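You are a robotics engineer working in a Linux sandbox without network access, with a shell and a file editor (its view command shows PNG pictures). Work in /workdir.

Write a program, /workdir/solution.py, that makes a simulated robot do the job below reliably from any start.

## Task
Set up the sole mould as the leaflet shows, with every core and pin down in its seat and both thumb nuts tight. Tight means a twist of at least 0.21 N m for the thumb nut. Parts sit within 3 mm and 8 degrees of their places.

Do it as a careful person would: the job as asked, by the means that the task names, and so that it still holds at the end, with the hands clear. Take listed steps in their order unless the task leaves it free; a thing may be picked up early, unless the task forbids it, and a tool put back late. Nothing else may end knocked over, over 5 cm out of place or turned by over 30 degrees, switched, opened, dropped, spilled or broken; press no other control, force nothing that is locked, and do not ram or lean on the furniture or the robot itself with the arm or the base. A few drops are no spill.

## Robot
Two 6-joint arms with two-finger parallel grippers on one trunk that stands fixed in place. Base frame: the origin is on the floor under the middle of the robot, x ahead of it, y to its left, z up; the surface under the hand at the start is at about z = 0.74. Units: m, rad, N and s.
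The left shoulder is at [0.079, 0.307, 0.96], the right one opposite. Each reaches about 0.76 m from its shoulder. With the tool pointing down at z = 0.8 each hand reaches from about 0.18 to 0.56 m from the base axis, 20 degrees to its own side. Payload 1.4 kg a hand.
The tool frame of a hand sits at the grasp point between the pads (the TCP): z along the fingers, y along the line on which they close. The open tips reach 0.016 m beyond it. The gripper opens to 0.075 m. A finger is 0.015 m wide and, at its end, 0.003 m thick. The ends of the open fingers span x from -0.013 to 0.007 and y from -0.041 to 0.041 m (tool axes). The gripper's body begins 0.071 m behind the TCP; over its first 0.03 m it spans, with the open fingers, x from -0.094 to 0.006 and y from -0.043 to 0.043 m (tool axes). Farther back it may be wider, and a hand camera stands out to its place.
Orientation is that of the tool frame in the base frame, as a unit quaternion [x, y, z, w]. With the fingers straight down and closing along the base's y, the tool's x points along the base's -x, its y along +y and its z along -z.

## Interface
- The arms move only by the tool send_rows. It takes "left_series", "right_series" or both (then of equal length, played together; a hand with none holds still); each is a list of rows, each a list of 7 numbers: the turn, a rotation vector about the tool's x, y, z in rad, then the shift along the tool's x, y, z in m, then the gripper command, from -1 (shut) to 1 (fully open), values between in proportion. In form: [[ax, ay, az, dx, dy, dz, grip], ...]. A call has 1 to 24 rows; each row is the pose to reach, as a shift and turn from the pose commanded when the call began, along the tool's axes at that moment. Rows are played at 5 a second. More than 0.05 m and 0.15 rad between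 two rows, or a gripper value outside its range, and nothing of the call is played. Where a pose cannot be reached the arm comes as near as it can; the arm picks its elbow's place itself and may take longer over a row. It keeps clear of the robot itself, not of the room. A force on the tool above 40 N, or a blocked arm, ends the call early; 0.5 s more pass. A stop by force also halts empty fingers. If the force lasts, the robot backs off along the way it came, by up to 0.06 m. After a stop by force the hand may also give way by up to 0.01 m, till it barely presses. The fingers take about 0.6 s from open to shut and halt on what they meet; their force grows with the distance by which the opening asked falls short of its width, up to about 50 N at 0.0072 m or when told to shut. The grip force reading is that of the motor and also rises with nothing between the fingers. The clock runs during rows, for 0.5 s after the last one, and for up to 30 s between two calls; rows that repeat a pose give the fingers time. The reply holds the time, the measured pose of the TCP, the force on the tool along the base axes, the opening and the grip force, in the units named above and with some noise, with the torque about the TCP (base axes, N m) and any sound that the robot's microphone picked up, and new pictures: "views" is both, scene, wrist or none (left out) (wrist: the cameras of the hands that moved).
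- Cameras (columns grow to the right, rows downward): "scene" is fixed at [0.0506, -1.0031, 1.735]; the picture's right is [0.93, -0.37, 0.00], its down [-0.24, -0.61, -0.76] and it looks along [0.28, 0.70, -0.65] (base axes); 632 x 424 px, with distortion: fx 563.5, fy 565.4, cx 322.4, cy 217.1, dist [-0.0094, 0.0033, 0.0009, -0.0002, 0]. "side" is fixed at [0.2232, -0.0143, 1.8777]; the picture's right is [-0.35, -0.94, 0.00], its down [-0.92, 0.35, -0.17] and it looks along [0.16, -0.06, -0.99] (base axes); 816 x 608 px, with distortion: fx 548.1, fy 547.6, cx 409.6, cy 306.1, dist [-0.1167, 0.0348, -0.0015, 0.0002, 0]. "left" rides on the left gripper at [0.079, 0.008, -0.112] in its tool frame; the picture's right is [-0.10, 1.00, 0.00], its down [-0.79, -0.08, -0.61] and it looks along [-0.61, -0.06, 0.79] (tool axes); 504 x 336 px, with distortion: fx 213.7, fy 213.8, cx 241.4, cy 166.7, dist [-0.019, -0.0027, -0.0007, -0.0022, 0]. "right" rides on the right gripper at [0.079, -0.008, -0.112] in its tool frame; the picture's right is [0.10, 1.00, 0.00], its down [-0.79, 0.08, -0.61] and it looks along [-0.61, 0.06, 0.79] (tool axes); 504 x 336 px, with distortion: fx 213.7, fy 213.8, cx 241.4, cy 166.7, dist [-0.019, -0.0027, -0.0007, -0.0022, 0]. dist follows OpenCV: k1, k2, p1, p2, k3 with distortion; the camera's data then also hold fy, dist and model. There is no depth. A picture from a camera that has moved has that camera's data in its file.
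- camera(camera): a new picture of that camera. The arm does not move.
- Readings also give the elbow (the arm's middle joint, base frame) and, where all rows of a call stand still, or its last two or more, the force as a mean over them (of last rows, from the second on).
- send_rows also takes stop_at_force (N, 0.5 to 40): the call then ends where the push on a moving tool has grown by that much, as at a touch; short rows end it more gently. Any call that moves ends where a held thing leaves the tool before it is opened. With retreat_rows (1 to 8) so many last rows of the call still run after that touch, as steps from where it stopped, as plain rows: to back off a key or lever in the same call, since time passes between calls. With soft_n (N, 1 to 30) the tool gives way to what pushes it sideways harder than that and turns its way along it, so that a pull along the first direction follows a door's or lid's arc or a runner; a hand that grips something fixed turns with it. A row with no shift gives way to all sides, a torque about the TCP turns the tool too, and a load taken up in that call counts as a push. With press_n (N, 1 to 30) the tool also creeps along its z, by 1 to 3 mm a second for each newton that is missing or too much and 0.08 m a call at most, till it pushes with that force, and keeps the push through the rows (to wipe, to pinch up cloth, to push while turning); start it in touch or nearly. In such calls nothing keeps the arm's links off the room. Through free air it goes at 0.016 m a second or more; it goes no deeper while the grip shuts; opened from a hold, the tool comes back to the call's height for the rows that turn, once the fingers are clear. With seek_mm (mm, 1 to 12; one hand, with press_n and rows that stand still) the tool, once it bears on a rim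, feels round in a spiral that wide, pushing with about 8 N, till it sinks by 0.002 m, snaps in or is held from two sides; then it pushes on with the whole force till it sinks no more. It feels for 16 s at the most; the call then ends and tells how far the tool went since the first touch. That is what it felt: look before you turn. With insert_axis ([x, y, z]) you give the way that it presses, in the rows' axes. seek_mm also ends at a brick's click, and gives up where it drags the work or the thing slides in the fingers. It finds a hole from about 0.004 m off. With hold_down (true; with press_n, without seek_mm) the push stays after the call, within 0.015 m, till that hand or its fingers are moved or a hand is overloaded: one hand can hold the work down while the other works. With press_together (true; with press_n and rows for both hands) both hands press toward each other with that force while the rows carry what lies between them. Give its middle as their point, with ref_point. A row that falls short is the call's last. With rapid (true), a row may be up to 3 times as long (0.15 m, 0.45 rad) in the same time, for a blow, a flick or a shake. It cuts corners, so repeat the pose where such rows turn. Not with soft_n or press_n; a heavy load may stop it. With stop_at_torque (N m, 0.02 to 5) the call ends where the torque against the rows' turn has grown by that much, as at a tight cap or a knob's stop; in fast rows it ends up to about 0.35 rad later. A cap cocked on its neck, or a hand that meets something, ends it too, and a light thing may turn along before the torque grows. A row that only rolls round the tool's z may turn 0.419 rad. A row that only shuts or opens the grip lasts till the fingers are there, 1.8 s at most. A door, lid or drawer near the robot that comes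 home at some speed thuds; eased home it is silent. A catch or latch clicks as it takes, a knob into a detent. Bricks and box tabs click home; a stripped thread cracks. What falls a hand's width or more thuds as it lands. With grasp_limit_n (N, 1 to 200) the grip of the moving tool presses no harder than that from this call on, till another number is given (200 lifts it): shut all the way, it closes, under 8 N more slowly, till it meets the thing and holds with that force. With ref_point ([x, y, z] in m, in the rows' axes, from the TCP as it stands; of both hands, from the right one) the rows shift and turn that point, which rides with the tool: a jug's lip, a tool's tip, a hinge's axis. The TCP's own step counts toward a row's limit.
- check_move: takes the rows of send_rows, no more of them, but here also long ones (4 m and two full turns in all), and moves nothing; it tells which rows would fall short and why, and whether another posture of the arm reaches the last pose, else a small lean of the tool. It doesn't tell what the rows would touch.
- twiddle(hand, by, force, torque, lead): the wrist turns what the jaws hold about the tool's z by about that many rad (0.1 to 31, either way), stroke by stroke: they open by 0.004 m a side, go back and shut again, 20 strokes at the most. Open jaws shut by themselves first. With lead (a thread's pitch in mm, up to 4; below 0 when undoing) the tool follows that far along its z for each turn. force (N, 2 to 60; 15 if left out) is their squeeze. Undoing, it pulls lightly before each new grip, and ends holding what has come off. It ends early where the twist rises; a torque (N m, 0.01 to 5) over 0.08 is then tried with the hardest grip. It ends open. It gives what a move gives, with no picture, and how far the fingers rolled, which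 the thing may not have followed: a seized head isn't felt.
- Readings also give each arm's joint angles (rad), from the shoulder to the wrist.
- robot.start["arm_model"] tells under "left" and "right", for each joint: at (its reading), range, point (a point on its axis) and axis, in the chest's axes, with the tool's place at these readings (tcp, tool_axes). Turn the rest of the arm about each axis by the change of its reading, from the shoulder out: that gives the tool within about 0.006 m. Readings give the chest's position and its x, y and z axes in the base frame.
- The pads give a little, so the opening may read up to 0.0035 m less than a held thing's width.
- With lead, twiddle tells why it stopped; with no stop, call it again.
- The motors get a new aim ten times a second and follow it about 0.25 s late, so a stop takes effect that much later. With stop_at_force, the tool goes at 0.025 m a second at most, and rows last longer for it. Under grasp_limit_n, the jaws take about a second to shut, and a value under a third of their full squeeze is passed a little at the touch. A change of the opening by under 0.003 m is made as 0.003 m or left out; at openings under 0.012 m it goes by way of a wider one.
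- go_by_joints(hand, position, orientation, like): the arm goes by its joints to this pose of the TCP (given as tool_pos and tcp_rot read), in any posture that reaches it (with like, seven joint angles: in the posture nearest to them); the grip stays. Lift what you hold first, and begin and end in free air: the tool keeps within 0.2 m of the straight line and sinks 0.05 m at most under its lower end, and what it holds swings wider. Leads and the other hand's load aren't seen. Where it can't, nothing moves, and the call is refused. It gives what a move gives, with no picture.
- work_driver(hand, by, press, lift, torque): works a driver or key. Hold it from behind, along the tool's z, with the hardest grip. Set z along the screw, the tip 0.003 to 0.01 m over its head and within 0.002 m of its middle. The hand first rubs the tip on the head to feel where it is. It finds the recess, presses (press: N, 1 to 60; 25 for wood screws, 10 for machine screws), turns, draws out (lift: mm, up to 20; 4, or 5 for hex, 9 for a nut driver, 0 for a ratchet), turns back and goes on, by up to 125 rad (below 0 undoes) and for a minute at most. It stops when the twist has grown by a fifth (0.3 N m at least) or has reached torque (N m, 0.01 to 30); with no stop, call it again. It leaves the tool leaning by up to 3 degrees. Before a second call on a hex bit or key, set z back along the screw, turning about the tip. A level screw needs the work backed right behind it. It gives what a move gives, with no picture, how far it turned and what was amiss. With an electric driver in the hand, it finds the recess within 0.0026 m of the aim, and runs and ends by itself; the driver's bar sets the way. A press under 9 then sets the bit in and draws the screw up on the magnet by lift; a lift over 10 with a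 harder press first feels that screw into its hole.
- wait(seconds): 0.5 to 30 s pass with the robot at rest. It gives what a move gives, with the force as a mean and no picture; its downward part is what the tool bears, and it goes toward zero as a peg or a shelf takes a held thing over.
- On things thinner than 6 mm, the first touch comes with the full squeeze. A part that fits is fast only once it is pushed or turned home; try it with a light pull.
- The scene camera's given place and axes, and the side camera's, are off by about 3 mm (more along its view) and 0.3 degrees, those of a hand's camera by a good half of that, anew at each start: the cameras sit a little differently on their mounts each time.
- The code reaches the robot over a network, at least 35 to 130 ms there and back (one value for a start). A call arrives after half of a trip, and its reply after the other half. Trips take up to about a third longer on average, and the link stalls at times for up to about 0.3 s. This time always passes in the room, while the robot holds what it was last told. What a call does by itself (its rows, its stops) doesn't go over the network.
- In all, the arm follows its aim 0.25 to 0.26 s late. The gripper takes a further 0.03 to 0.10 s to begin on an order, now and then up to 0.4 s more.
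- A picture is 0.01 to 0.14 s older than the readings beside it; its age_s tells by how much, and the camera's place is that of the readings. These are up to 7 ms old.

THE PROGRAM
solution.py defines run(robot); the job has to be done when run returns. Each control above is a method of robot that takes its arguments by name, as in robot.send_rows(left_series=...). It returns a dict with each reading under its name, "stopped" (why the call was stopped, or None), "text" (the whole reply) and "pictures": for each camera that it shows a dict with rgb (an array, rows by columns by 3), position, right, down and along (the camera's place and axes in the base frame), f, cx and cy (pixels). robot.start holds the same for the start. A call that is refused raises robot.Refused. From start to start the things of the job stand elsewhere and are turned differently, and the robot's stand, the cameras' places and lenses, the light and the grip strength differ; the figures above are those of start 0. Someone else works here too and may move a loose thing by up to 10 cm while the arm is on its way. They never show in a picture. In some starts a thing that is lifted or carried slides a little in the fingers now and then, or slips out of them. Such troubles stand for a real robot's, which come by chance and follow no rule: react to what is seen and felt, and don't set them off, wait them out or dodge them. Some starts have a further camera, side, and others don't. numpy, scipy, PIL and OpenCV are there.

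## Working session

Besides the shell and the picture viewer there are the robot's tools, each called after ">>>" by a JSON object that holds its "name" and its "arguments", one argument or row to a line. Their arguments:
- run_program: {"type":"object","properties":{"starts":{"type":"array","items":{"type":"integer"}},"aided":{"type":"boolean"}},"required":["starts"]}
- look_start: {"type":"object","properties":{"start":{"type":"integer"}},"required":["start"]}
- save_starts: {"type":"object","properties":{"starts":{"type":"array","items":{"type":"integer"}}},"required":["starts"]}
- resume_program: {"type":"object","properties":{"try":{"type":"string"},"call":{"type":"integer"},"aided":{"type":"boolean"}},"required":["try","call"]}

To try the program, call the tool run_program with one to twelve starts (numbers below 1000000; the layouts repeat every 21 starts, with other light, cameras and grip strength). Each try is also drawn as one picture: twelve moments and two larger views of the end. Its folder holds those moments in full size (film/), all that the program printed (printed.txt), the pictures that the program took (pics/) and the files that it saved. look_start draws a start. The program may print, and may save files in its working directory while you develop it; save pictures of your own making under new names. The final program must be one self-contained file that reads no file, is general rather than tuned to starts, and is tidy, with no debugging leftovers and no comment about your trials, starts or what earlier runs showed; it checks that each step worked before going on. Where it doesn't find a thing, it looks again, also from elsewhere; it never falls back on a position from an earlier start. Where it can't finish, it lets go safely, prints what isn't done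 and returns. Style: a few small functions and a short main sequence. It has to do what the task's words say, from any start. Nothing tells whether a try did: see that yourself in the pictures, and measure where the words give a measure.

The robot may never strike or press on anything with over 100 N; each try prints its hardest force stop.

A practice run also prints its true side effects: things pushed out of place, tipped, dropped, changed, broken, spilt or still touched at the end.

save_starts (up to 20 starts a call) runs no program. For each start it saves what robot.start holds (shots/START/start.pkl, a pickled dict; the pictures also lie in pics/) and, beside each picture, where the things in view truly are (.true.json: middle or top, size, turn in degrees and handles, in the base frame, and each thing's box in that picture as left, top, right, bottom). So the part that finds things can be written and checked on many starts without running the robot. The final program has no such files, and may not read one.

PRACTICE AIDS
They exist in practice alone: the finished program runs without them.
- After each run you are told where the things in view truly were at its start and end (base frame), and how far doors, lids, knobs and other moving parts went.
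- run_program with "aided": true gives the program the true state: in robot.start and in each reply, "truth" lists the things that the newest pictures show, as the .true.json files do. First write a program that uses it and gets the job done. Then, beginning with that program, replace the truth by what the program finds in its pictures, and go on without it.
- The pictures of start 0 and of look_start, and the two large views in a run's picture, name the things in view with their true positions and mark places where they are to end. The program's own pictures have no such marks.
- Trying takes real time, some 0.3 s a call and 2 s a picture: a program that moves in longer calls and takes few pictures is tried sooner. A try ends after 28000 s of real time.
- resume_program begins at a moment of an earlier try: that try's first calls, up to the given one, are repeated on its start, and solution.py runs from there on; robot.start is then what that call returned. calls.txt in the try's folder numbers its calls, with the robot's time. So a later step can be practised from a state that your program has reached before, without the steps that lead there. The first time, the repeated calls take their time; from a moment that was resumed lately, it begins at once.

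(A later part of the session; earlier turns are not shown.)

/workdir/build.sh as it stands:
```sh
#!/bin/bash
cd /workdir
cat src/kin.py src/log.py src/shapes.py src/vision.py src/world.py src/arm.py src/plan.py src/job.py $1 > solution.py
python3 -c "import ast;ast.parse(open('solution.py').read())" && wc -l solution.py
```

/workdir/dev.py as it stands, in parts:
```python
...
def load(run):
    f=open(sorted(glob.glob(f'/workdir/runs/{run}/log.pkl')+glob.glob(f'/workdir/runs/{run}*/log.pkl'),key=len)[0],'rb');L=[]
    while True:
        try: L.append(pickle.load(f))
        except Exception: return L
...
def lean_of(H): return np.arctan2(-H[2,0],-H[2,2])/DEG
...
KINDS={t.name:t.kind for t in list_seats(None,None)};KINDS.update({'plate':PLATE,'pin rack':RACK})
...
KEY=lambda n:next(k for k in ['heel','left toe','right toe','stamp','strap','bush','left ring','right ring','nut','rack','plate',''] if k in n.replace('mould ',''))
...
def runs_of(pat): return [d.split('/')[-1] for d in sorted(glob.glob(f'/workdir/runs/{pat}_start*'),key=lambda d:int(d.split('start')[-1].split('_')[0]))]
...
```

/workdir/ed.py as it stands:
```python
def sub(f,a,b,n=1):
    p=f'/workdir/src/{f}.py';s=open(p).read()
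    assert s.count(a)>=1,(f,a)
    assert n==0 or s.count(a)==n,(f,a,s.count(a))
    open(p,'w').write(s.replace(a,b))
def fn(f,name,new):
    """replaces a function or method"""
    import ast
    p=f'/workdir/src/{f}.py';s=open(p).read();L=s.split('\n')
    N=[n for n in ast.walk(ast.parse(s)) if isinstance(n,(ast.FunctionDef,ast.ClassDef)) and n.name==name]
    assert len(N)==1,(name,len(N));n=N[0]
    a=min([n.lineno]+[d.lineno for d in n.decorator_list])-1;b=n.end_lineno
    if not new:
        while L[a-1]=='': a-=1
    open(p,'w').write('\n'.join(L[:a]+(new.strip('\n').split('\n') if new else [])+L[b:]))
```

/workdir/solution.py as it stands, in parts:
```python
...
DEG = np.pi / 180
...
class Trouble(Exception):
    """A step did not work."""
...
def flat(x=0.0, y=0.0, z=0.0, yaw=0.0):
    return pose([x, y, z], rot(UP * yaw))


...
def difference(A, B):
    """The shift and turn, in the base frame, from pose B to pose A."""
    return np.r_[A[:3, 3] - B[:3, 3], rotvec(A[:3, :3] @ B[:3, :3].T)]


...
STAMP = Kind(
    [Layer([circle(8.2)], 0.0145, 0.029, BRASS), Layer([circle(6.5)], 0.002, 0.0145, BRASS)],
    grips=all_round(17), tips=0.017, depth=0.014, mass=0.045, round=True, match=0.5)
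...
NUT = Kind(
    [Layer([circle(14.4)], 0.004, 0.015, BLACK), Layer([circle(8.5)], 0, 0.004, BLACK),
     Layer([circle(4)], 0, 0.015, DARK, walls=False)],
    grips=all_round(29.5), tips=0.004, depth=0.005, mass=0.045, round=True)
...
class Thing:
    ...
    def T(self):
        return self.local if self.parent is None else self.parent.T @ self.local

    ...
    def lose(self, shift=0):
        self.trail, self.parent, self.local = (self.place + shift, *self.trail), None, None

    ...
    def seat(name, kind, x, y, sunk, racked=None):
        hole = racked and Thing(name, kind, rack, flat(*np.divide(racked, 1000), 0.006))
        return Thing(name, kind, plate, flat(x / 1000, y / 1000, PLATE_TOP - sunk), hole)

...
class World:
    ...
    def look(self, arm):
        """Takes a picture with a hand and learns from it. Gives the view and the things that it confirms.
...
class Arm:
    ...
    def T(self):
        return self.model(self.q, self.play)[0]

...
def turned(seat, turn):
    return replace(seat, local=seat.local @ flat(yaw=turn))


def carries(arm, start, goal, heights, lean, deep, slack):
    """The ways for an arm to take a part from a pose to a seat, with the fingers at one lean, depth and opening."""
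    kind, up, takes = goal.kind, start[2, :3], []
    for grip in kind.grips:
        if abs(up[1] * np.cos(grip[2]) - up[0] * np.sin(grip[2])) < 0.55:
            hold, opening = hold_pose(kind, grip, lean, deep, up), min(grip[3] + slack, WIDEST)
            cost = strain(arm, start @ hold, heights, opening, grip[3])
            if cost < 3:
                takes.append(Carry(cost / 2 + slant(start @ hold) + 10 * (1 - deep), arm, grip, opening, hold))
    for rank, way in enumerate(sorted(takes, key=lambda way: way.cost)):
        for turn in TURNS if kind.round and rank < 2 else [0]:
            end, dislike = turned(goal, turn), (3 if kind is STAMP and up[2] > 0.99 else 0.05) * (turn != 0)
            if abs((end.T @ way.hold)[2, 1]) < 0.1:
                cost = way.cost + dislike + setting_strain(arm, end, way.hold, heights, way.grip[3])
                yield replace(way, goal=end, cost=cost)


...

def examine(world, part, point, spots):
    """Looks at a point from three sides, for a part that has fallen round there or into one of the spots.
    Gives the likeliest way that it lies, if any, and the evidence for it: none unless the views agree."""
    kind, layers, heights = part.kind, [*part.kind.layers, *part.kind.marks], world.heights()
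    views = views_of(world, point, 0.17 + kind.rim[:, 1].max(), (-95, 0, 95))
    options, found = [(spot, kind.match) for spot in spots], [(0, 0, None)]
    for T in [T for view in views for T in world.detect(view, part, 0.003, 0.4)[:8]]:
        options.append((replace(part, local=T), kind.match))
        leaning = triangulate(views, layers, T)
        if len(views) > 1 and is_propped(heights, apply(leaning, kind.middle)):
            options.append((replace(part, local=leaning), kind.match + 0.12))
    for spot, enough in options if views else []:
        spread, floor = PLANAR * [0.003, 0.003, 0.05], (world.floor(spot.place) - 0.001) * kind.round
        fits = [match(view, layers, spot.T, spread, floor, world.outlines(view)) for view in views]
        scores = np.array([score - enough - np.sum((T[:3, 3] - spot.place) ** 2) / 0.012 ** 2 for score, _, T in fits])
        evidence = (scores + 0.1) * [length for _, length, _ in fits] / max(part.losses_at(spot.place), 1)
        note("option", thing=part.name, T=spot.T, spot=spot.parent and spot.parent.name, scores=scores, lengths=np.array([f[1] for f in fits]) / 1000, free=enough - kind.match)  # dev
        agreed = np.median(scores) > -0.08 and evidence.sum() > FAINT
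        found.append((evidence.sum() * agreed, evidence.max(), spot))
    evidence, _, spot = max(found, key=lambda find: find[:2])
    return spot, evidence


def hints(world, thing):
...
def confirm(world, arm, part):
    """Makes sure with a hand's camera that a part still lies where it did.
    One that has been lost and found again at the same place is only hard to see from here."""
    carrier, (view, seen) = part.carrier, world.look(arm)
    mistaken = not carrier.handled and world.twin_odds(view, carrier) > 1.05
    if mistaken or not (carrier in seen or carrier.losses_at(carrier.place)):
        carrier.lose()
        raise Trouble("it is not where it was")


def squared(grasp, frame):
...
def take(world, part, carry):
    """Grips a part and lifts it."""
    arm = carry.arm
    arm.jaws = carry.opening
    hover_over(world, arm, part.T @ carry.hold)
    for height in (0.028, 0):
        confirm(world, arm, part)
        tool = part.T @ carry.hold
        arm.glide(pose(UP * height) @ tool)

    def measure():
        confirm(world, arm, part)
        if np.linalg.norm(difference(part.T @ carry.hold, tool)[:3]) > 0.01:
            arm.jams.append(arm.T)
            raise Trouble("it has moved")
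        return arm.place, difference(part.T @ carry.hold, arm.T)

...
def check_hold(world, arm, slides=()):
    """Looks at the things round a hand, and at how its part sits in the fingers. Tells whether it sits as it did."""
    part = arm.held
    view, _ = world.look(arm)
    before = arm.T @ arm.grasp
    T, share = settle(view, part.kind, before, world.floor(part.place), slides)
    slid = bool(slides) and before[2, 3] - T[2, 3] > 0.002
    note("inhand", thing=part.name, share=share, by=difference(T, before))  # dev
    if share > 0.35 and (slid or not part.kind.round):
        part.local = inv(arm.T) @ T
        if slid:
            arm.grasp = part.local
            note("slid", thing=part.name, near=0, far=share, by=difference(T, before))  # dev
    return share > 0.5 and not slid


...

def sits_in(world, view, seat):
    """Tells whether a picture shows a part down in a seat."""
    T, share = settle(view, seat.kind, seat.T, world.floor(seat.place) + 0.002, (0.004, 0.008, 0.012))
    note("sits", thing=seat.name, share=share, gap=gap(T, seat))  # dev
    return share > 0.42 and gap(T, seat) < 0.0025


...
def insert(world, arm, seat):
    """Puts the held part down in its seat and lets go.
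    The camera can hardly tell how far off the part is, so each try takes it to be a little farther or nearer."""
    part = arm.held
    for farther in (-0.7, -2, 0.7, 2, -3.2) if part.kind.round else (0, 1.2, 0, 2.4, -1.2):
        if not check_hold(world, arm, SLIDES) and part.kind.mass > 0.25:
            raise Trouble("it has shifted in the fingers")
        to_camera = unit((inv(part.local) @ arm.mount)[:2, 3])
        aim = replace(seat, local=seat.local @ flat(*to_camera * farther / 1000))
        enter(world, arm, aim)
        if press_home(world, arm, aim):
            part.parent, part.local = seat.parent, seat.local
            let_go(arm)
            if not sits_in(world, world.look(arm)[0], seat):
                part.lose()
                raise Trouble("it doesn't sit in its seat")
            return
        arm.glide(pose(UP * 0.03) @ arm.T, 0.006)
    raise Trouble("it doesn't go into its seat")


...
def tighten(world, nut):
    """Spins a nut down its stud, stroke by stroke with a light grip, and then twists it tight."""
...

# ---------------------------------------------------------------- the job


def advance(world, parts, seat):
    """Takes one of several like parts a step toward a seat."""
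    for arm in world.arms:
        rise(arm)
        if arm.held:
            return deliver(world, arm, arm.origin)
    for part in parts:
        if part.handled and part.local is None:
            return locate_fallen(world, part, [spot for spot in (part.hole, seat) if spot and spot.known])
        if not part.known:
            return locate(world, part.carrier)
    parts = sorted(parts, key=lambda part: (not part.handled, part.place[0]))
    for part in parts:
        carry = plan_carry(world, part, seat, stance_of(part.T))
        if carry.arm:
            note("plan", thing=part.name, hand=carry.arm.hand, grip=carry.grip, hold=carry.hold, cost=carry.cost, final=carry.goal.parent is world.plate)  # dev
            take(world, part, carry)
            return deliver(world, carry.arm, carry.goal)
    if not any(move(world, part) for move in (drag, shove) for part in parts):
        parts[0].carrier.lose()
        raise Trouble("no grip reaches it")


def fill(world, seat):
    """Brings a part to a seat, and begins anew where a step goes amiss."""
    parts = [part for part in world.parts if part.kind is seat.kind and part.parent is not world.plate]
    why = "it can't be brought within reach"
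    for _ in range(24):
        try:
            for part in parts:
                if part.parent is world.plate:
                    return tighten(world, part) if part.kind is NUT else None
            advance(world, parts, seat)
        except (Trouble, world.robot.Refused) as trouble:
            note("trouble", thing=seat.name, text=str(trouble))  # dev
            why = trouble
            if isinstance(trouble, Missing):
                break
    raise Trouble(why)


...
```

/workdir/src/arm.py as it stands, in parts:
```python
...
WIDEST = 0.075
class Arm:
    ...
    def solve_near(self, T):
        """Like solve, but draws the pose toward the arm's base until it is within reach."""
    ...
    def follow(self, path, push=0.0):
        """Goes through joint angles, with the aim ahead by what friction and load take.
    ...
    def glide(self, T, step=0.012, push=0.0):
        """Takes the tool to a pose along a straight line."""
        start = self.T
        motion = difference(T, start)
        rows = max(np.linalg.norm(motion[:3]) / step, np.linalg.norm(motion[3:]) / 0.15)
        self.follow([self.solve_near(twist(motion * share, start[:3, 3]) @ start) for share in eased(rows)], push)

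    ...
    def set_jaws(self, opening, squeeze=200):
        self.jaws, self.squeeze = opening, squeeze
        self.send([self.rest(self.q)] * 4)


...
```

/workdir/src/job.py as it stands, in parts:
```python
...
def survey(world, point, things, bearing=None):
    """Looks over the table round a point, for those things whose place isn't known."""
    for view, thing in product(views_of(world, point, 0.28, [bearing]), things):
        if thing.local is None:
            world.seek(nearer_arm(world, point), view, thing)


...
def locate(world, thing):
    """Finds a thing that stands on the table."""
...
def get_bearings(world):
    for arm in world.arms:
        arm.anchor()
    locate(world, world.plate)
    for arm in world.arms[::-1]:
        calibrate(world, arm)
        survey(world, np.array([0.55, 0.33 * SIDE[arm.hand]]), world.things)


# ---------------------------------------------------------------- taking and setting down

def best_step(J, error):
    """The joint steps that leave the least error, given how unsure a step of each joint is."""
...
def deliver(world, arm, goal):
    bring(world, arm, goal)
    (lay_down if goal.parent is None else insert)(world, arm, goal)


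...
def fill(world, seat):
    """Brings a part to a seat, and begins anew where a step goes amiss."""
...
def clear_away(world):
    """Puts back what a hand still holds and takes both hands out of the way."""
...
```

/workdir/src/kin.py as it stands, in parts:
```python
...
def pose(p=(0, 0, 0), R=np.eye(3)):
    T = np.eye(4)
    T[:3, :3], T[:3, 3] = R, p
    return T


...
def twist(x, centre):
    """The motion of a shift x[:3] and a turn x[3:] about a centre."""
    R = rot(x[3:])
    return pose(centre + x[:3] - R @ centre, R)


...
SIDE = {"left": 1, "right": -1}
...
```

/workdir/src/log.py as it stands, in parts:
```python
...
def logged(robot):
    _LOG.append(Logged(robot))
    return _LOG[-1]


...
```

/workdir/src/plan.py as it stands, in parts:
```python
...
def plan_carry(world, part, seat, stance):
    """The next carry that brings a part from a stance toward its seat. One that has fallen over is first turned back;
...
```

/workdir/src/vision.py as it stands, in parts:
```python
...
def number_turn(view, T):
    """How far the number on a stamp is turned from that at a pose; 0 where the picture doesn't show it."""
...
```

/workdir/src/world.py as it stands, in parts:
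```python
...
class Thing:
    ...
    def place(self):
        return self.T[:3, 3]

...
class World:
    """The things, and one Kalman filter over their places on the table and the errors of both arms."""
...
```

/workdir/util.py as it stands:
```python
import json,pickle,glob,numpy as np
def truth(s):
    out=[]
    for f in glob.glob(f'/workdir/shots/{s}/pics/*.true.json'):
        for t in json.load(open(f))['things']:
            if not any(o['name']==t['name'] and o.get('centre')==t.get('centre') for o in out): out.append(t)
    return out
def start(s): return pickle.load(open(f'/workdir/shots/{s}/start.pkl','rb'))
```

```bash
cd /workdir; python3 - <<'E'
exec(open('ed.py').read())
sub('job','''            why = trouble
            if isinstance''','''            print(f"Trouble with the {seat.name}: {trouble}.")
            why = trouble
            if isinstance''')
sub('job','''def examine(world''','''def orient(view, part):
    """Notes which way the number on an upright stamp points, where a picture shows it. Gives the change."""
    turn = number_turn(view, part.T) if part.kind is STAMP and part.T[2, 2] > 0.99 else 0
    part.local = part.local @ flat(yaw=turn)
    return abs(turn)


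def examine(world''')
sub('job','''options, found = [(spot, kind.match) for spot in spots], [(0, 0, None)]''','''options, found = [(replace(spot), kind.match) for spot in spots], [(0, 0, None)]''')
sub('job','''    evidence, _, spot = max(found, key=lambda find: find[:2])
''','''    evidence, _, spot = max(found, key=lambda find: find[:2])
    for view in views if spot else []:
        orient(view, spot)
''')
sub('job','''    """Makes sure with a hand's camera that a part still lies where it did.
''','''    """Makes sure with a hand's camera that a part still lies where it did, and gives the view.
''')
sub('job','''        raise Trouble("it is not where it was")
''','''        raise Trouble("it is not where it was")
    return view
''')
sub('job','''    for height in (0.028, 0):
        confirm(world, arm, part)
''','''    for height in (0.028, 0):
        if orient(confirm(world, arm, part), part) > 10 * DEG:
            raise Trouble("it has turned")
''')
sub('job','''            if not sits_in(world, world.look(arm)[0], seat):
                part.lose()
''','''            view, _ = world.look(arm)
            orient(view, part)
            if not sits_in(world, view, seat):
                part.lose()
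''')
sub('job','''        try:
            for part in parts:
                if part.parent is world.plate:
                    return tighten(world, part) if part.kind is NUT else None
            advance(world, parts, seat)
''','''        seated = [part for part in parts if part.parent is world.plate]
        try:
            if seated and not is_askew(seated[0], seat):
                return tighten(world, seated[0]) if seat.kind is NUT else None
            advance(world, seated or parts, seat)
''')
sub('job','''def sits_in(''','''def is_askew(part, seat):
    return part.kind is STAMP and abs(difference(part.T, seat.T)[5]) > 6 * DEG


def sits_in(''')
sub('plan','''            end, dislike = turned(goal, turn), (3 if kind is STAMP and up[2] > 0.99 else 0.05) * (turn != 0)
            if abs((end.T @ way.hold)[2, 1]) < 0.1:
                cost = way.cost + dislike + setting''','''            end = turned(goal, turn)
            dislike = 5 + 2 * min(turn, 2 * np.pi - turn) if kind is STAMP and up[2] > 0.99 else 0.05
            if abs((end.T @ way.hold)[2, 1]) < 0.1:
                cost = way.cost + dislike * (turn != 0) + setting''')
sub('job','''# ---------------------------------------------------------------- the job


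''','''# ---------------------------------------------------------------- the job

''')
E
./build.sh; awk 'length>120 && !/# dev$/' solution.py; cat exp/e11.py
```

```text
1899 solution.py

def run(robot):
    global take, tighten
    robot = logged(robot)
    world = World(robot)
    get_bearings(world)
    rng = np.random.default_rng(int(abs(world.plate.place[0]) * 1e9) % 100000)
    real_take, drops = take, [None]
    tighten = lambda world, part: None

    def take(world, part, carry):
        how, drops[0] = drops[0], None
        real_take(world, part, carry)
        arm = carry.arm
        if how == "here":
            arm.glide(twist(np.r_[rng.uniform(-0.008, 0.008, 2), rng.uniform(-0.03, 0.005), rng.uniform(-0.15, 0.15, 3)], arm.place) @ arm.T)
            arm.held = None
            arm.set_jaws(WIDEST)
        if how == "swing":
            goal = pose((carry.goal.place - arm.place) * [1, 1, 0] * rng.uniform(0.2, 0.5)) @ arm.T
            arm.held, arm.jaws = None, WIDEST
            arm.follow([arm.q + (arm.solve_near(goal) - arm.q) * k for k in np.linspace(0.15, 1, 6)])
        if how:
            part.lose()
            raise Trouble("dropped")

    chosen = {rng.choice([0, 1]), rng.choice([2, 3]), rng.choice([4, 5]), rng.choice([6, 7, 8, 9]), 10, rng.choice([11, 12, 13, 14])}
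    for k in range(15):
        drops[0] = rng.choice(["here", "swing"]) if k in chosen else None
        try:
            fill(world, world.seats[k])
        except Trouble as t:
            print(world.seats[k].name, "FAILED", t)
            clear_away(world)
    clear_away(world)
```

```bash
cd /workdir; cat > exp/e13.py <<'E'

def run(robot):
    global take
    robot = logged(robot)
    world = World(robot)
    get_bearings(world)
    rng = np.random.default_rng(int(abs(world.plate.place[0]) * 1e9) % 100000)
    real_take, drops = take, [None]

    def take(world, part, carry):
        how, drops[0] = drops[0], None
        real_take(world, part, carry)
        arm = carry.arm
        if how == "here":
            arm.glide(twist(np.r_[rng.uniform(-0.008, 0.008, 2), rng.uniform(-0.03, 0.005), rng.uniform(-0.15, 0.15, 3)], arm.place) @ arm.T)
            arm.held = None
            arm.set_jaws(WIDEST)
        if how == "swing":
            goal = pose((carry.goal.place - arm.place) * [1, 1, 0] * rng.uniform(0.2, 0.5)) @ arm.T
            arm.held, arm.jaws = None, WIDEST
            arm.follow([arm.q + (arm.solve_near(goal) - arm.q) * k for k in np.linspace(0.15, 1, 6)])
        if how:
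            part.lose()
            raise Trouble("dropped")

    chosen = rng.choice([4, 5])
    for k in range(6):
        drops[0] = rng.choice(["here", "swing"]) if k == chosen else None
        try:
            seat = world.seats[k]
            if k == 9 - chosen:
                part = [p for p in world.parts if p.kind is STAMP and p.parent is not world.plate][0]
                carry = plan_carry(world, part, turned(seat, rng.uniform(-1.6, 1.6)), 0)
                if carry.goal.parent is not world.plate:
                    carry = plan_carry(world, part, turned(seat, rng.uniform(-0.5, 0.5)), 0)
                real_advance = advance

                def once(world, parts, seat):
                    globals()["advance"] = real_advance
                    take(world, part, carry)
                    deliver(world, carry.arm, carry.goal)
                globals()["advance"] = once
            fill(world, seat)
        except Trouble as t:
            print(world.seats[k].name, "FAILED", t)
            clear_away(world)
    clear_away(world)
E
./build.sh exp/e13.py
```

```text
1946 solution.py
```

>>> {"name": "run_program", "arguments": {
  "starts": [124,125,126,127,128,129,130,131,132,133],
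  "aided": true
}}

```text
start 124: the program ran to its end; ended at 552 s after 370 calls; force stops 0; side effects: none; picture: runs/027_start124/film.png
truly, at the start (base frame, m): heel core middle [0.404, 0.191, 0.75], turned -84.0 degrees; left toe core middle [0.571, 0.389, 0.749], turned -78.0 degrees; size stamp middle [0.428, -0.455, 0.761], turned -73.0 degrees; strap pin middle [0.47, -0.442, 0.761], turned -73.0 degrees; strap pin middle [0.482, -0.48, 0.761], turned -73.0 degrees; left mould ring middle [0.592, 0.154, 0.749], turned -84.0 degrees; heel core middle [0.468, 0.265, 0.75], turned -60.0 degrees; right toe core middle [0.577, 0.283, 0.749], turned -105.0 degrees; size stamp middle [0.44, -0.493, 0.761], turned -73.0 degrees; strap pin middle [0.508, -0.43, 0.761], turned -73.0 degrees; strap pin middle [0.52, -0.468, 0.761], turned -73.0 degrees; right mould ring middle [0.544, -0.316, 0.749], turned -89.0 degrees; sprue bush middle [0.554, -0.437, 0.76], turned -73.0 degrees; thumb nut middle [0.694, 0.262, 0.747], turned -87.0 degrees; thumb nut middle [0.756, 0.26, 0.747], turned -63.0 degrees; pin rack middle [0.493, -0.456, 0.75], turned -73.0 degrees
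truly, at the end (base frame, m): heel core middle [0.525, 0.019, 0.776], turned -89.0 degrees; left toe core middle [0.632, 0.019, 0.775], turned -90.0 degrees; size stamp middle [0.561, 0.019, 0.773], turned -88.0 degrees; strap pin middle [0.469, -0.444, 0.761], turned -72.0 degrees; strap pin middle [0.482, -0.482, 0.761], turned -72.0 degrees; left mould ring middle [0.592, 0.154, 0.749], turned -84.0 degrees; heel core middle [0.524, -0.119, 0.776], turned -90.0 degrees; right toe core middle [0.632, -0.119, 0.775], turned -90.0 degrees; size stamp middle [0.561, -0.119, 0.773], turned -89.0 degrees; strap pin middle [0.507, -0.431, 0.761], turned -72.0 degrees; strap pin middle [0.52, -0.47, 0.761], turned -72.0 degrees; right mould ring middle [0.544, -0.316, 0.749], turned -89.0 degrees; sprue bush middle [0.553, -0.437, 0.76], turned -72.0 degrees; thumb nut middle [0.694, 0.262, 0.747], turned -87.0 degrees; thumb nut middle [0.756, 0.26, 0.747], turned -63.0 degrees; pin rack middle [0.493, -0.458, 0.75], turned -72.0 degrees
Trouble with the left size stamp: dropped.
Trouble with the left size stamp: it is not where it was.

start 125: the program ran to its end; ended at 520 s after 278 calls; force stops 0; side effects: none; picture: runs/027_start125/film.png
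truly, at the start (base frame, m): heel core middle [0.427, 0.275, 0.75], turned -72.0 degrees; left toe core middle [0.579, 0.414, 0.749], turned -97.0 degrees; size stamp middle [0.477, -0.43, 0.761], turned -101.0 degrees; strap pin middle [0.52, -0.438, 0.761], turned -101.0 degrees; strap pin middle [0.513, -0.477, 0.761], turned -101.0 degrees; left mould ring middle [0.55, 0.176, 0.749], turned -87.0 degrees; heel core middle [0.434, 0.384, 0.75], turned -58.0 degrees; right toe core middle [0.559, 0.329, 0.749], turned -96.0 degrees; size stamp middle [0.47, -0.469, 0.761], turned -101.0 degrees; strap pin middle [0.56, -0.446, 0.761], turned -101.0 degrees; strap pin middle [0.552, -0.485, 0.761], turned -101.0 degrees; right mould ring middle [0.502, -0.27, 0.749], turned -63.0 degrees; sprue bush middle [0.597, -0.474, 0.76], turned -101.0 degrees; thumb nut middle [0.721, 0.243, 0.747], turned -92.0 degrees; thumb nut middle [0.638, 0.331, 0.747], turned -55.0 degrees; pin rack middle [0.534, -0.461, 0.75], turned -101.0 degrees
truly, at the end (base frame, m): heel core middle [0.525, 0.019, 0.776], turned -91.0 degrees; left toe core middle [0.632, 0.019, 0.775], turned -90.0 degrees; size stamp middle [0.561, -0.119, 0.773], turned -85.0 degrees; strap pin middle [0.521, -0.438, 0.761], turned -101.0 degrees; strap pin middle [0.513, -0.477, 0.761], turned -101.0 degrees; left mould ring middle [0.55, 0.176, 0.749], turned -87.0 degrees; heel core middle [0.525, -0.119, 0.776], turned -89.0 degrees; right toe core middle [0.632, -0.119, 0.775], turned -90.0 degrees; size stamp middle [0.561, 0.019, 0.773], turned -91.0 degrees; strap pin middle [0.56, -0.446, 0.761], turned -101.0 degrees; strap pin middle [0.552, -0.485, 0.761], turned -101.0 degrees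; right mould ring middle [0.502, -0.27, 0.749], turned -63.0 degrees; sprue bush middle [0.597, -0.474, 0.76], turned -101.0 degrees; thumb nut middle [0.721, 0.243, 0.747], turned -92.0 degrees; thumb nut middle [0.638, 0.331, 0.747], turned -55.0 degrees; pin rack middle [0.534, -0.461, 0.75], turned -101.0 degrees
Trouble with the right heel core: it is not where it was.
Trouble with the left size stamp: dropped.
solution.py:32: RuntimeWarning: invalid value encountered in divide
  return v / np.linalg.norm(v, axis=-1, keepdims=True)

start 126: the program crashed; ended at 320 s after 212 calls; force stops 0; side effects: none; picture: runs/027_start126/film.png
truly, at the start (base frame, m): heel core middle [0.394, 0.298, 0.75], turned -113.0 degrees; left toe core middle [0.573, 0.394, 0.749], turned -110.0 degrees; size stamp middle [0.51, -0.391, 0.761], turned -115.0 degrees; strap pin middle [0.55, -0.409, 0.761], turned -115.0 degrees; strap pin middle [0.533, -0.445, 0.761], turned -115.0 degrees; left mould ring middle [0.469, 0.168, 0.749], turned -100.0 degrees; heel core middle [0.461, 0.294, 0.75], turned -86.0 degrees; right toe core middle [0.563, 0.312, 0.749], turned -101.0 degrees; size stamp middle [0.493, -0.427, 0.761], turned -115.0 degrees; strap pin middle [0.586, -0.426, 0.761], turned -115.0 degrees; strap pin middle [0.569, -0.462, 0.761], turned -115.0 degrees; right mould ring middle [0.558, -0.253, 0.749], turned -97.0 degrees; sprue bush middle [0.616, -0.462, 0.76], turned -115.0 degrees; thumb nut middle [0.66, 0.232, 0.747], turned -95.0 degrees; thumb nut middle [0.783, 0.235, 0.747], turned -55.0 degrees; pin rack middle [0.558, -0.435, 0.75], turned -115.0 degrees
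truly, at the end (base frame, m): heel core middle [0.525, 0.019, 0.776], turned -90.0 degrees; left toe core middle [0.632, 0.019, 0.775], turned -90.0 degrees; size stamp middle [0.51, -0.391, 0.761], turned -115.0 degrees; strap pin middle [0.55, -0.409, 0.761], turned -115.0 degrees; strap pin middle [0.533, -0.445, 0.761], turned -115.0 degrees; left mould ring middle [0.469, 0.168, 0.749], turned -100.0 degrees; heel core middle [0.524, -0.119, 0.776], turned -90.0 degrees; right toe core middle [0.633, -0.119, 0.776], turned -90.0 degrees; size stamp middle [0.493, -0.427, 0.761], turned -115.0 degrees; strap pin middle [0.586, -0.426, 0.761], turned -115.0 degrees; strap pin middle [0.569, -0.462, 0.761], turned -115.0 degrees; right mould ring middle [0.558, -0.253, 0.749], turned -97.0 degrees; sprue bush middle [0.616, -0.462, 0.76], turned -115.0 degrees; thumb nut middle [0.66, 0.232, 0.747], turned -95.0 degrees; thumb nut middle [0.783, 0.235, 0.747], turned -55.0 degrees; leaflet middle [0.834, -0.064, 0.873], turned -91.0 degrees
Trouble with the right heel core: it is not where it was.
Trouble with the right toe core: it slipped out of the fingers.
Traceback (most recent call last):
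  File "solution.py", line 1932, in run
    carry = plan_carry(world, part, turned(seat, rng.uniform(-1.6, 1.6)), 0)
  File "solution.py", line 1282, in plan_carry
    best = onward(part.T)
                  ^^^^^^
  File "solution.py", line 693, in T
    return self.local if self.parent is None else self.parent.T @ self.local
                                                  ~~~~~~~~~~~~~~^~~~~~~~~~~~
ValueError: matmul: Input operand 0 does not have enough dimensions (has 0, gufunc core with signature (n?,k),(k,m?)->(n?,m?) requires 1)

start 127: the program crashed; ended at 265 s after 174 calls; force stops 0; side effects: none; picture: runs/027_start127/film.png
truly, at the start (base frame, m): heel core middle [0.395, 0.269, 0.75], turned -86.0 degrees; left toe core middle [0.56, 0.416, 0.749], turned -86.0 degrees; size stamp middle [0.413, -0.392, 0.761], turned -111.0 degrees; strap pin middle [0.454, -0.408, 0.761], turned -111.0 degrees; strap pin middle [0.44, -0.446, 0.761], turned -111.0 degrees; left mould ring middle [0.504, 0.158, 0.749], turned -101.0 degrees; heel core middle [0.476, 0.367, 0.75], turned -72.0 degrees; right toe core middle [0.566, 0.283, 0.749], turned -116.0 degrees; size stamp middle [0.399, -0.43, 0.761], turned -111.0 degrees; strap pin middle [0.492, -0.423, 0.761], turned -111.0 degrees; strap pin middle [0.477, -0.46, 0.761], turned -111.0 degrees; right mould ring middle [0.573, -0.268, 0.749], turned -104.0 degrees; sprue bush middle [0.523, -0.457, 0.76], turned -111.0 degrees; thumb nut middle [0.637, 0.282, 0.747], turned -100.0 degrees; thumb nut middle [0.79, 0.242, 0.747], turned -88.0 degrees; pin rack middle [0.464, -0.434, 0.75], turned -111.0 degrees
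truly, at the end (base frame, m): heel core middle [0.525, 0.019, 0.776], turned -89.0 degrees; left toe core middle [0.632, 0.019, 0.775], turned -90.0 degrees; size stamp middle [0.413, -0.392, 0.761], turned -111.0 degrees; strap pin middle [0.454, -0.408, 0.761], turned -111.0 degrees; strap pin middle [0.44, -0.446, 0.761], turned -111.0 degrees; left mould ring middle [0.504, 0.158, 0.749], turned -101.0 degrees; heel core middle [0.525, -0.119, 0.776], turned -90.0 degrees; right toe core middle [0.632, -0.119, 0.775], turned -90.0 degrees; size stamp middle [0.399, -0.43, 0.761], turned -111.0 degrees; strap pin middle [0.492, -0.423, 0.761], turned -111.0 degrees; strap pin middle [0.477, -0.46, 0.761], turned -111.0 degrees; right mould ring middle [0.573, -0.268, 0.749], turned -104.0 degrees; sprue bush middle [0.523, -0.457, 0.76], turned -111.0 degrees; thumb nut middle [0.637, 0.282, 0.747], turned -100.0 degrees; thumb nut middle [0.79, 0.242, 0.747], turned -88.0 degrees; leaflet middle [0.851, -0.059, 0.873], turned -90.0 degrees
Traceback (most recent call last):
  File "solution.py", line 1932, in run
    carry = plan_carry(world, part, turned(seat, rng.uniform(-1.6, 1.6)), 0)
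  File "solution.py", line 1282, in plan_carry
    best = onward(part.T)
                  ^^^^^^
  File "solution.py", line 693, in T
    return self.local if self.parent is None else self.parent.T @ self.local
                                                  ~~~~~~~~~~~~~~^~~~~~~~~~~~
ValueError: matmul: Input operand 0 does not have enough dimensions (has 0, gufunc core with signature (n?,k),(k,m?)->(n?,m?) requires 1)

start 128: the program ran to its end; ended at 516 s after 321 calls; force stops 0; side effects: none; picture: runs/027_start128/film.png
truly, at the start (base frame, m): heel core middle [0.424, 0.265, 0.75], turned -90.0 degrees; left toe core middle [0.579, 0.392, 0.749], turned -57.0 degrees; size stamp middle [0.402, -0.382, 0.761], turned -99.0 degrees; strap pin middle [0.445, -0.389, 0.761], turned -99.0 degrees; strap pin middle [0.439, -0.429, 0.761], turned -99.0 degrees; left mould ring middle [0.581, 0.153, 0.749], turned -93.0 degrees; heel core middle [0.441, 0.355, 0.75], turned -55.0 degrees; right toe core middle [0.585, 0.273, 0.749], turned -90.0 degrees; size stamp middle [0.395, -0.422, 0.761], turned -99.0 degrees; strap pin middle [0.484, -0.396, 0.761], turned -99.0 degrees; strap pin middle [0.478, -0.435, 0.761], turned -99.0 degrees; right mould ring middle [0.491, -0.256, 0.749], turned -90.0 degrees; sprue bush middle [0.523, -0.423, 0.76], turned -99.0 degrees; thumb nut middle [0.72, 0.307, 0.747], turned -90.0 degrees; thumb nut middle [0.712, 0.382, 0.747], turned -98.0 degrees; pin rack middle [0.46, -0.412, 0.75], turned -99.0 degrees
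truly, at the end (base frame, m): heel core middle [0.525, 0.019, 0.776], turned -90.0 degrees; left toe core middle [0.633, 0.019, 0.775], turned -90.0 degrees; size stamp middle [0.561, 0.019, 0.773], turned -93.0 degrees; strap pin middle [0.444, -0.391, 0.761], turned -99.0 degrees; strap pin middle [0.438, -0.43, 0.761], turned -99.0 degrees; left mould ring middle [0.581, 0.153, 0.749], turned -93.0 degrees; heel core middle [0.525, -0.119, 0.776], turned -90.0 degrees; right toe core middle [0.632, -0.119, 0.775], turned -89.0 degrees; size stamp middle [0.561, -0.119, 0.773], turned -89.0 degrees; strap pin middle [0.484, -0.397, 0.761], turned -99.0 degrees; strap pin middle [0.478, -0.436, 0.761], turned -99.0 degrees; right mould ring middle [0.491, -0.256, 0.749], turned -90.0 degrees; sprue bush middle [0.522, -0.423, 0.76], turned -99.0 degrees; thumb nut middle [0.72, 0.307, 0.747], turned -90.0 degrees; thumb nut middle [0.712, 0.382, 0.747], turned -98.0 degrees; pin rack middle [0.459, -0.413, 0.75], turned -99.0 degrees
Trouble with the right size stamp: dropped.
Trouble with the right size stamp: it is not where it was.

start 129: the program ran to its end; ended at 560 s after 338 calls; force stops 0; side effects: none; picture: runs/027_start129/film.png
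truly, at the start (base frame, m): heel core middle [0.497, 0.26, 0.75], turned -123.0 degrees; left toe core middle [0.556, 0.39, 0.749], turned -95.0 degrees; size stamp middle [0.415, -0.412, 0.761], turned -98.0 degrees; strap pin middle [0.459, -0.419, 0.761], turned -98.0 degrees; strap pin middle [0.453, -0.458, 0.761], turned -98.0 degrees; left mould ring middle [0.603, 0.145, 0.749], turned -82.0 degrees; heel core middle [0.374, 0.372, 0.75], turned -66.0 degrees; right toe core middle [0.581, 0.278, 0.749], turned -77.0 degrees; size stamp middle [0.41, -0.452, 0.761], turned -98.0 degrees; strap pin middle [0.498, -0.425, 0.761], turned -98.0 degrees; strap pin middle [0.493, -0.464, 0.761], turned -98.0 degrees; right mould ring middle [0.602, -0.271, 0.749], turned -107.0 degrees; sprue bush middle [0.537, -0.45, 0.76], turned -98.0 degrees; thumb nut middle [0.744, 0.285, 0.747], turned -113.0 degrees; thumb nut middle [0.76, 0.34, 0.747], turned -69.0 degrees; pin rack middle [0.474, -0.441, 0.75], turned -98.0 degrees
truly, at the end (base frame, m): heel core middle [0.525, -0.119, 0.776], turned -90.0 degrees; left toe core middle [0.632, 0.019, 0.775], turned -90.0 degrees; size stamp middle [0.561, -0.119, 0.773], turned -91.0 degrees; strap pin middle [0.459, -0.416, 0.761], turned -100.0 degrees; strap pin middle [0.452, -0.455, 0.761], turned -100.0 degrees; left mould ring middle [0.603, 0.145, 0.749], turned -82.0 degrees; heel core middle [0.525, 0.019, 0.776], turned -90.0 degrees; right toe core middle [0.632, -0.119, 0.775], turned -90.0 degrees; size stamp middle [0.561, 0.019, 0.773], turned -88.0 degrees; strap pin middle [0.498, -0.423, 0.761], turned -100.0 degrees; strap pin middle [0.491, -0.462, 0.761], turned -100.0 degrees; right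 mould ring middle [0.602, -0.271, 0.749], turned -107.0 degrees; sprue bush middle [0.536, -0.45, 0.76], turned -100.0 degrees; thumb nut middle [0.744, 0.285, 0.747], turned -113.0 degrees; thumb nut middle [0.76, 0.34, 0.747], turned -69.0 degrees; pin rack middle [0.473, -0.438, 0.75], turned -100.0 degrees
Trouble with the left size stamp: dropped.
Trouble with the left size stamp: it is not where it was.

start 130: the program crashed; ended at 270 s after 185 calls; force stops 0; side effects: none; picture: runs/027_start130/film.png
truly, at the start (base frame, m): heel core middle [0.493, 0.278, 0.75], turned -101.0 degrees; left toe core middle [0.571, 0.377, 0.749], turned -99.0 degrees; size stamp middle [0.471, -0.449, 0.761], turned -69.0 degrees; strap pin middle [0.512, -0.433, 0.761], turned -69.0 degrees; strap pin middle [0.527, -0.471, 0.761], turned -69.0 degrees; left mould ring middle [0.506, 0.169, 0.749], turned -98.0 degrees; heel core middle [0.387, 0.287, 0.75], turned -49.0 degrees; right toe core middle [0.575, 0.292, 0.749], turned -114.0 degrees; size stamp middle [0.485, -0.486, 0.761], turned -69.0 degrees; strap pin middle [0.55, -0.419, 0.761], turned -69.0 degrees; strap pin middle [0.564, -0.456, 0.761], turned -69.0 degrees; right mould ring middle [0.658, -0.293, 0.749], turned -85.0 degrees; sprue bush middle [0.596, -0.423, 0.76], turned -69.0 degrees; thumb nut middle [0.669, 0.255, 0.747], turned -81.0 degrees; thumb nut middle [0.67, 0.333, 0.747], turned -71.0 degrees; pin rack middle [0.536, -0.446, 0.75], turned -69.0 degrees
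truly, at the end (base frame, m): heel core middle [0.524, -0.119, 0.776], turned -91.0 degrees; left toe core middle [0.632, 0.019, 0.775], turned -90.0 degrees; size stamp middle [0.471, -0.449, 0.761], turned -69.0 degrees; strap pin middle [0.512, -0.433, 0.761], turned -69.0 degrees; strap pin middle [0.527, -0.471, 0.761], turned -69.0 degrees; left mould ring middle [0.506, 0.169, 0.749], turned -98.0 degrees; heel core middle [0.525, 0.019, 0.776], turned -90.0 degrees; right toe core middle [0.632, -0.119, 0.775], turned -90.0 degrees; size stamp middle [0.485, -0.486, 0.761], turned -69.0 degrees; strap pin middle [0.55, -0.419, 0.761], turned -69.0 degrees; strap pin middle [0.564, -0.456, 0.761], turned -69.0 degrees; right mould ring middle [0.658, -0.293, 0.749], turned -85.0 degrees; sprue bush middle [0.596, -0.423, 0.76], turned -69.0 degrees; thumb nut middle [0.669, 0.255, 0.747], turned -81.0 degrees; thumb nut middle [0.67, 0.333, 0.747], turned -71.0 degrees; leaflet middle [0.842, 0.023, 0.873], turned -82.0 degrees
Traceback (most recent call last):
  File "solution.py", line 1932, in run
    carry = plan_carry(world, part, turned(seat, rng.uniform(-1.6, 1.6)), 0)
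  File "solution.py", line 1282, in plan_carry
    best = onward(part.T)
                  ^^^^^^
  File "solution.py", line 693, in T
    return self.local if self.parent is None else self.parent.T @ self.local
                                                  ~~~~~~~~~~~~~~^~~~~~~~~~~~
ValueError: matmul: Input operand 0 does not have enough dimensions (has 0, gufunc core with signature (n?,k),(k,m?)->(n?,m?) requires 1)

start 131: the program crashed; ended at 530 s after 315 calls; force stops 0; side effects: none; picture: runs/027_start131/film.png
truly, at the start (base frame, m): heel core middle [0.369, 0.263, 0.75], turned -112.0 degrees; left toe core middle [0.572, 0.406, 0.749], turned -108.0 degrees; size stamp middle [0.377, -0.418, 0.761], turned -67.0 degrees; strap pin middle [0.418, -0.401, 0.761], turned -67.0 degrees; strap pin middle [0.433, -0.438, 0.761], turned -67.0 degrees; left mould ring middle [0.609, 0.151, 0.749], turned -78.0 degrees; heel core middle [0.406, 0.374, 0.75], turned -95.0 degrees; right toe core middle [0.548, 0.317, 0.749], turned -98.0 degrees; size stamp middle [0.393, -0.454, 0.761], turned -67.0 degrees; strap pin middle [0.455, -0.385, 0.761], turned -67.0 degrees; strap pin middle [0.47, -0.422, 0.761], turned -67.0 degrees; right mould ring middle [0.602, -0.269, 0.749], turned -88.0 degrees; sprue bush middle [0.501, -0.387, 0.76], turned -67.0 degrees; thumb nut middle [0.698, 0.296, 0.747], turned -65.0 degrees; thumb nut middle [0.772, 0.367, 0.747], turned -117.0 degrees; pin rack middle [0.442, -0.412, 0.75], turned -67.0 degrees
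truly, at the end (base frame, m): heel core middle [0.524, 0.019, 0.776], turned -90.0 degrees; left toe core middle [0.632, 0.019, 0.775], turned -90.0 degrees; size stamp middle [0.413, -0.431, 0.768], turned -135.0 degrees; strap pin middle [0.418, -0.401, 0.761], turned -67.0 degrees; strap pin middle [0.434, -0.438, 0.761], turned -67.0 degrees; left mould ring middle [0.609, 0.151, 0.749], turned -78.0 degrees; heel core middle [0.525, -0.119, 0.776], turned -90.0 degrees; right toe core middle [0.633, -0.119, 0.775], turned -91.0 degrees; size stamp middle [0.56, 0.019, 0.773], turned -89.0 degrees; strap pin middle [0.455, -0.385, 0.761], turned -67.0 degrees; strap pin middle [0.47, -0.422, 0.761], turned -67.0 degrees; right mould ring middle [0.602, -0.269, 0.749], turned -88.0 degrees; sprue bush middle [0.501, -0.387, 0.76], turned -67.0 degrees; thumb nut middle [0.698, 0.296, 0.747], turned -65.0 degrees; thumb nut middle [0.772, 0.367, 0.747], turned -117.0 degrees; leaflet middle [0.857, 0.01, 0.873], turned -89.0 degrees
Trouble with the right heel core: it slipped out of the fingers.
Trouble with the right toe core: it slipped out of the fingers.
Trouble with the right toe core: the hand can't be lined up.
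Trouble with the left size stamp: dropped.
Traceback (most recent call last):
  File "solution.py", line 1933, in run
    if carry.goal.parent is not world.plate:
       ^^^^^^^^^^^^^^^^^
AttributeError: 'NoneType' object has no attribute 'parent'

start 132: the program ran to its end; ended at 449 s after 301 calls; force stops 0; side effects: none; picture: runs/027_start132/film.png
truly, at the start (base frame, m): heel core middle [0.41, 0.268, 0.75], turned -99.0 degrees; left toe core middle [0.574, 0.384, 0.749], turned -88.0 degrees; size stamp middle [0.496, -0.457, 0.761], turned -63.0 degrees; strap pin middle [0.535, -0.436, 0.761], turned -63.0 degrees; strap pin middle [0.553, -0.472, 0.761], turned -63.0 degrees; left mould ring middle [0.526, 0.177, 0.749], turned -90.0 degrees; heel core middle [0.459, 0.367, 0.75], turned -43.0 degrees; right toe core middle [0.575, 0.305, 0.749], turned -109.0 degrees; size stamp middle [0.514, -0.492, 0.761], turned -63.0 degrees; strap pin middle [0.571, -0.418, 0.761], turned -63.0 degrees; strap pin middle [0.589, -0.454, 0.761], turned -63.0 degrees; right mould ring middle [0.46, -0.266, 0.749], turned -112.0 degrees; sprue bush middle [0.617, -0.417, 0.76], turned -63.0 degrees; thumb nut middle [0.692, 0.298, 0.747], turned -83.0 degrees; thumb nut middle [0.663, 0.397, 0.747], turned -81.0 degrees; pin rack middle [0.56, -0.446, 0.75], turned -63.0 degrees
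truly, at the end (base frame, m): heel core middle [0.524, 0.019, 0.776], turned -90.0 degrees; left toe core middle [0.632, 0.019, 0.775], turned -90.0 degrees; size stamp middle [0.561, 0.019, 0.773], turned -90.0 degrees; strap pin middle [0.535, -0.436, 0.761], turned -63.0 degrees; strap pin middle [0.553, -0.472, 0.761], turned -63.0 degrees; left mould ring middle [0.526, 0.177, 0.749], turned -90.0 degrees; heel core middle [0.524, -0.119, 0.776], turned -90.0 degrees; right toe core middle [0.632, -0.119, 0.775], turned -90.0 degrees; size stamp middle [0.561, -0.119, 0.773], turned -90.0 degrees; strap pin middle [0.571, -0.418, 0.761], turned -63.0 degrees; strap pin middle [0.589, -0.453, 0.761], turned -63.0 degrees; right mould ring middle [0.46, -0.266, 0.749], turned -112.0 degrees; sprue bush middle [0.617, -0.417, 0.76], turned -63.0 degrees; thumb nut middle [0.692, 0.298, 0.747], turned -83.0 degrees; thumb nut middle [0.663, 0.397, 0.747], turned -81.0 degrees; pin rack middle [0.56, -0.445, 0.75], turned -63.0 degrees
Trouble with the left size stamp: dropped.

start 133: the program ran to its end; ended at 432 s after 273 calls; force stops 0; side effects: none; picture: runs/027_start133/film.png
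truly, at the start (base frame, m): heel core middle [0.398, 0.151, 0.75], turned -95.0 degrees; left toe core middle [0.555, 0.397, 0.749], turned -80.0 degrees; size stamp middle [0.495, -0.471, 0.761], turned -61.0 degrees; strap pin middle [0.533, -0.45, 0.761], turned -61.0 degrees; strap pin middle [0.553, -0.485, 0.761], turned -61.0 degrees; left mould ring middle [0.571, 0.147, 0.749], turned -93.0 degrees; heel core middle [0.418, 0.312, 0.75], turned -39.0 degrees; right toe core middle [0.559, 0.303, 0.749], turned -102.0 degrees; size stamp middle [0.514, -0.506, 0.761], turned -61.0 degrees; strap pin middle [0.568, -0.43, 0.761], turned -61.0 degrees; strap pin middle [0.588, -0.465, 0.761], turned -61.0 degrees; right mould ring middle [0.48, -0.3, 0.749], turned -95.0 degrees; sprue bush middle [0.615, -0.427, 0.76], turned -61.0 degrees; thumb nut middle [0.73, 0.307, 0.747], turned -91.0 degrees; thumb nut middle [0.678, 0.371, 0.747], turned -103.0 degrees; pin rack middle [0.559, -0.459, 0.75], turned -61.0 degrees
truly, at the end (base frame, m): heel core middle [0.525, 0.019, 0.776], turned -90.0 degrees; left toe core middle [0.632, 0.019, 0.775], turned -89.0 degrees; size stamp middle [0.561, 0.019, 0.773], turned -86.0 degrees; strap pin middle [0.533, -0.45, 0.761], turned -61.0 degrees; strap pin middle [0.553, -0.485, 0.761], turned -61.0 degrees; left mould ring middle [0.571, 0.147, 0.749], turned -93.0 degrees; heel core middle [0.525, -0.119, 0.776], turned -90.0 degrees; right toe core middle [0.632, -0.119, 0.775], turned -90.0 degrees; size stamp middle [0.561, -0.119, 0.773], turned -90.0 degrees; strap pin middle [0.568, -0.43, 0.761], turned -61.0 degrees; strap pin middle [0.588, -0.465, 0.761], turned -61.0 degrees; right mould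 ring middle [0.48, -0.3, 0.749], turned -95.0 degrees; sprue bush middle [0.614, -0.427, 0.76], turned -61.0 degrees; thumb nut middle [0.73, 0.307, 0.747], turned -91.0 degrees; thumb nut middle [0.678, 0.371, 0.747], turned -103.0 degrees; pin rack middle [0.559, -0.459, 0.75], turned -61.0 degrees
Trouble with the left size stamp: dropped.
```

```bash
cd /workdir; python3 - <<'E'
exec(open('ed.py').read())
sub('kin','return v / np.linalg.norm(v, axis=-1, keepdims=True)','return v / (np.linalg.norm(v, axis=-1, keepdims=True) + 1e-15)')
E
python3 - <<'E'
exec(open('dev.py').read())
for run in runs_of('027'):
    out=''
    for n,g,r,c in load(run):
        if n=='number': out+=f" n{g['turn']:.0f}({g['score']*100:.0f})"
        if 'stamp' in str(g.get('thing','')):
            if n=='plan': out+=f" |{c} plan {g['hand'][0]}{lean_of(g['hold']):.0f}{'F' if g['final'] else ''} {g['cost']:.1f}"
            if n=='trouble': out+=' !'+g['text'][:14]
            if n=='found': out+=f" FOUND t{np.arccos(np.clip(g['T'][2,2],-1,1))/DEG:.0f}"
            if n=='lowered': out+=' v'
    print(run[-3:],out)
for pat in('023','024','026','027'):
    o=[]
    for run in runs_of(pat):
        S={}
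        for n,g,r,c in load(run):
            if n=='sought': S.setdefault(g['thing'],c)
            if n=='plan': break
        o.append(run.split('start')[1]+':'+','.join(KEY(k) for k in KINDS if k not in S and KEY(k) not in('stamp','strap','bush')))
    print(pat,*o)
E
```

```text
124  |184 plan r31F 2.2 n0(93) n0(89) !dropped FOUND t90 |203 plan r-44 2.9 !it is not wher FOUND t90 |216 plan r-45 2.9 v n55(89) |245 plan r31F 2.3 n2(90) n-2(90) v v v n2(91) n-1(91) n0(92) v n0(93) |315 plan r16 2.4 n0(92) n0(94) v n2(90) |344 plan r19F 1.1 n0(90) n0(92) v n1(92)
125  |199 plan r37F 2.5 n0(94) n0(89) !dropped n-180(nan) n-180(nan) n-2(91) n-1(88) n-2(92) n1(94) FOUND t0 |229 plan r37F 2.5 n0(95) n0(90) v n-1(93) n0(95) n0(94) v n0(94)
126 
127 
128  n0(90) n0(81) v n0(88) |200 plan l31F 3.2 n0(94) n0(93) v n-3(94) |230 plan r22F 1.2 n0(90) n2(90) !dropped FOUND t90 |257 plan r-45 3.0 !it is not wher FOUND t90 |270 plan r-45 3.0 v n13(89) |297 plan r22F 1.7 n-1(92) n-1(91) v n2(91)
129  |165 plan r31F 2.2 n0(96) n0(95) !dropped FOUND t90 |201 plan r-45 3.0 !it is not wher FOUND t90 |214 plan r-45 3.0 v n36(95) |239 plan r31F 2.2 n0(94) n0(94) v n1(95) n0(94) n0(94) v n-2(95) |289 plan r16 2.4 n0(96) n1(95) v n1(94) |312 plan r19F 1.1 n0(96) n0(95) v n0(94)
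130 
131  |273 plan r31F 1.9 n0(96) n0(94) !dropped FOUND t90 |292 plan r31F 1.9 n0(94) n0(95) v n2(96)
132  |179 plan r40F 2.5 n0(94) n-1(90) !dropped n-66(80) n-2(93) n0(93) FOUND t0 |198 plan r40F 2.5 n1(94) n0(90) v n0(95) n0(94) n0(95) v n-2(94) |252 plan r19 2.6 n0(95) n1(95) v n0(92) |277 plan r22F 1.3 n-1(95) n2(95) v n0(96)
133  |180 plan r31F 2.3 n0(96) n1(92) !dropped n-55(86) n-2(93) n1(93) FOUND t0 |199 plan r31F 2.3 n0(94) n-1(93) v n4(95) n0(94) n0(96) v n0(95) |251 plan r22F 1.3 n0(96) n0(95) v n0(96)
023 84:rack 85:left toe,rack 86:left ring 87:left ring,rack 88:rack 89:left ring 90:nut,rack 91:left toe,left ring,rack 92:left toe,rack 98:nut,rack 99:rack 104:left toe,rack
024 85:left toe,rack 86:left ring 92:left toe,rack 105:rack 106:left toe,rack 107:left ring 108:left ring,rack 109:rack 110:left ring 111:nut,rack 112:left ring,rack 113:left toe,rack
026 106:left toe,rack 110:left toe,left ring 114:rack 115:left toe,left ring,rack 116:left toe,nut,rack 117:left ring,rack 118: 119:nut,rack 120:rack 121:left toe 122:left toe,left ring,rack 123:left toe,rack
027 124:left ring 125:left toe,rack 126:rack 127:left toe,rack 128:left ring 129:left ring,rack 130:rack 131:left toe,left ring 132:nut,rack 133:left toe,left ring,rack
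```

```bash
cd /workdir; python3 - <<'E'
exec(open('ed.py').read())
sub('job','> 6 * DEG','> 5.5 * DEG')
sub('job','''        survey(world, np.array([0.55, 0.33 * SIDE[arm.hand]]), world.things)
''','''        survey(world, np.array([0.55, 0.33 * SIDE[arm.hand]]), world.things)
    for thing in world.things:
        if thing.local is None:
            with suppress(Missing):  # it is sought again when its turn comes
                locate(world, thing)
''')
E
./build.sh
```

```text
1903 solution.py
```

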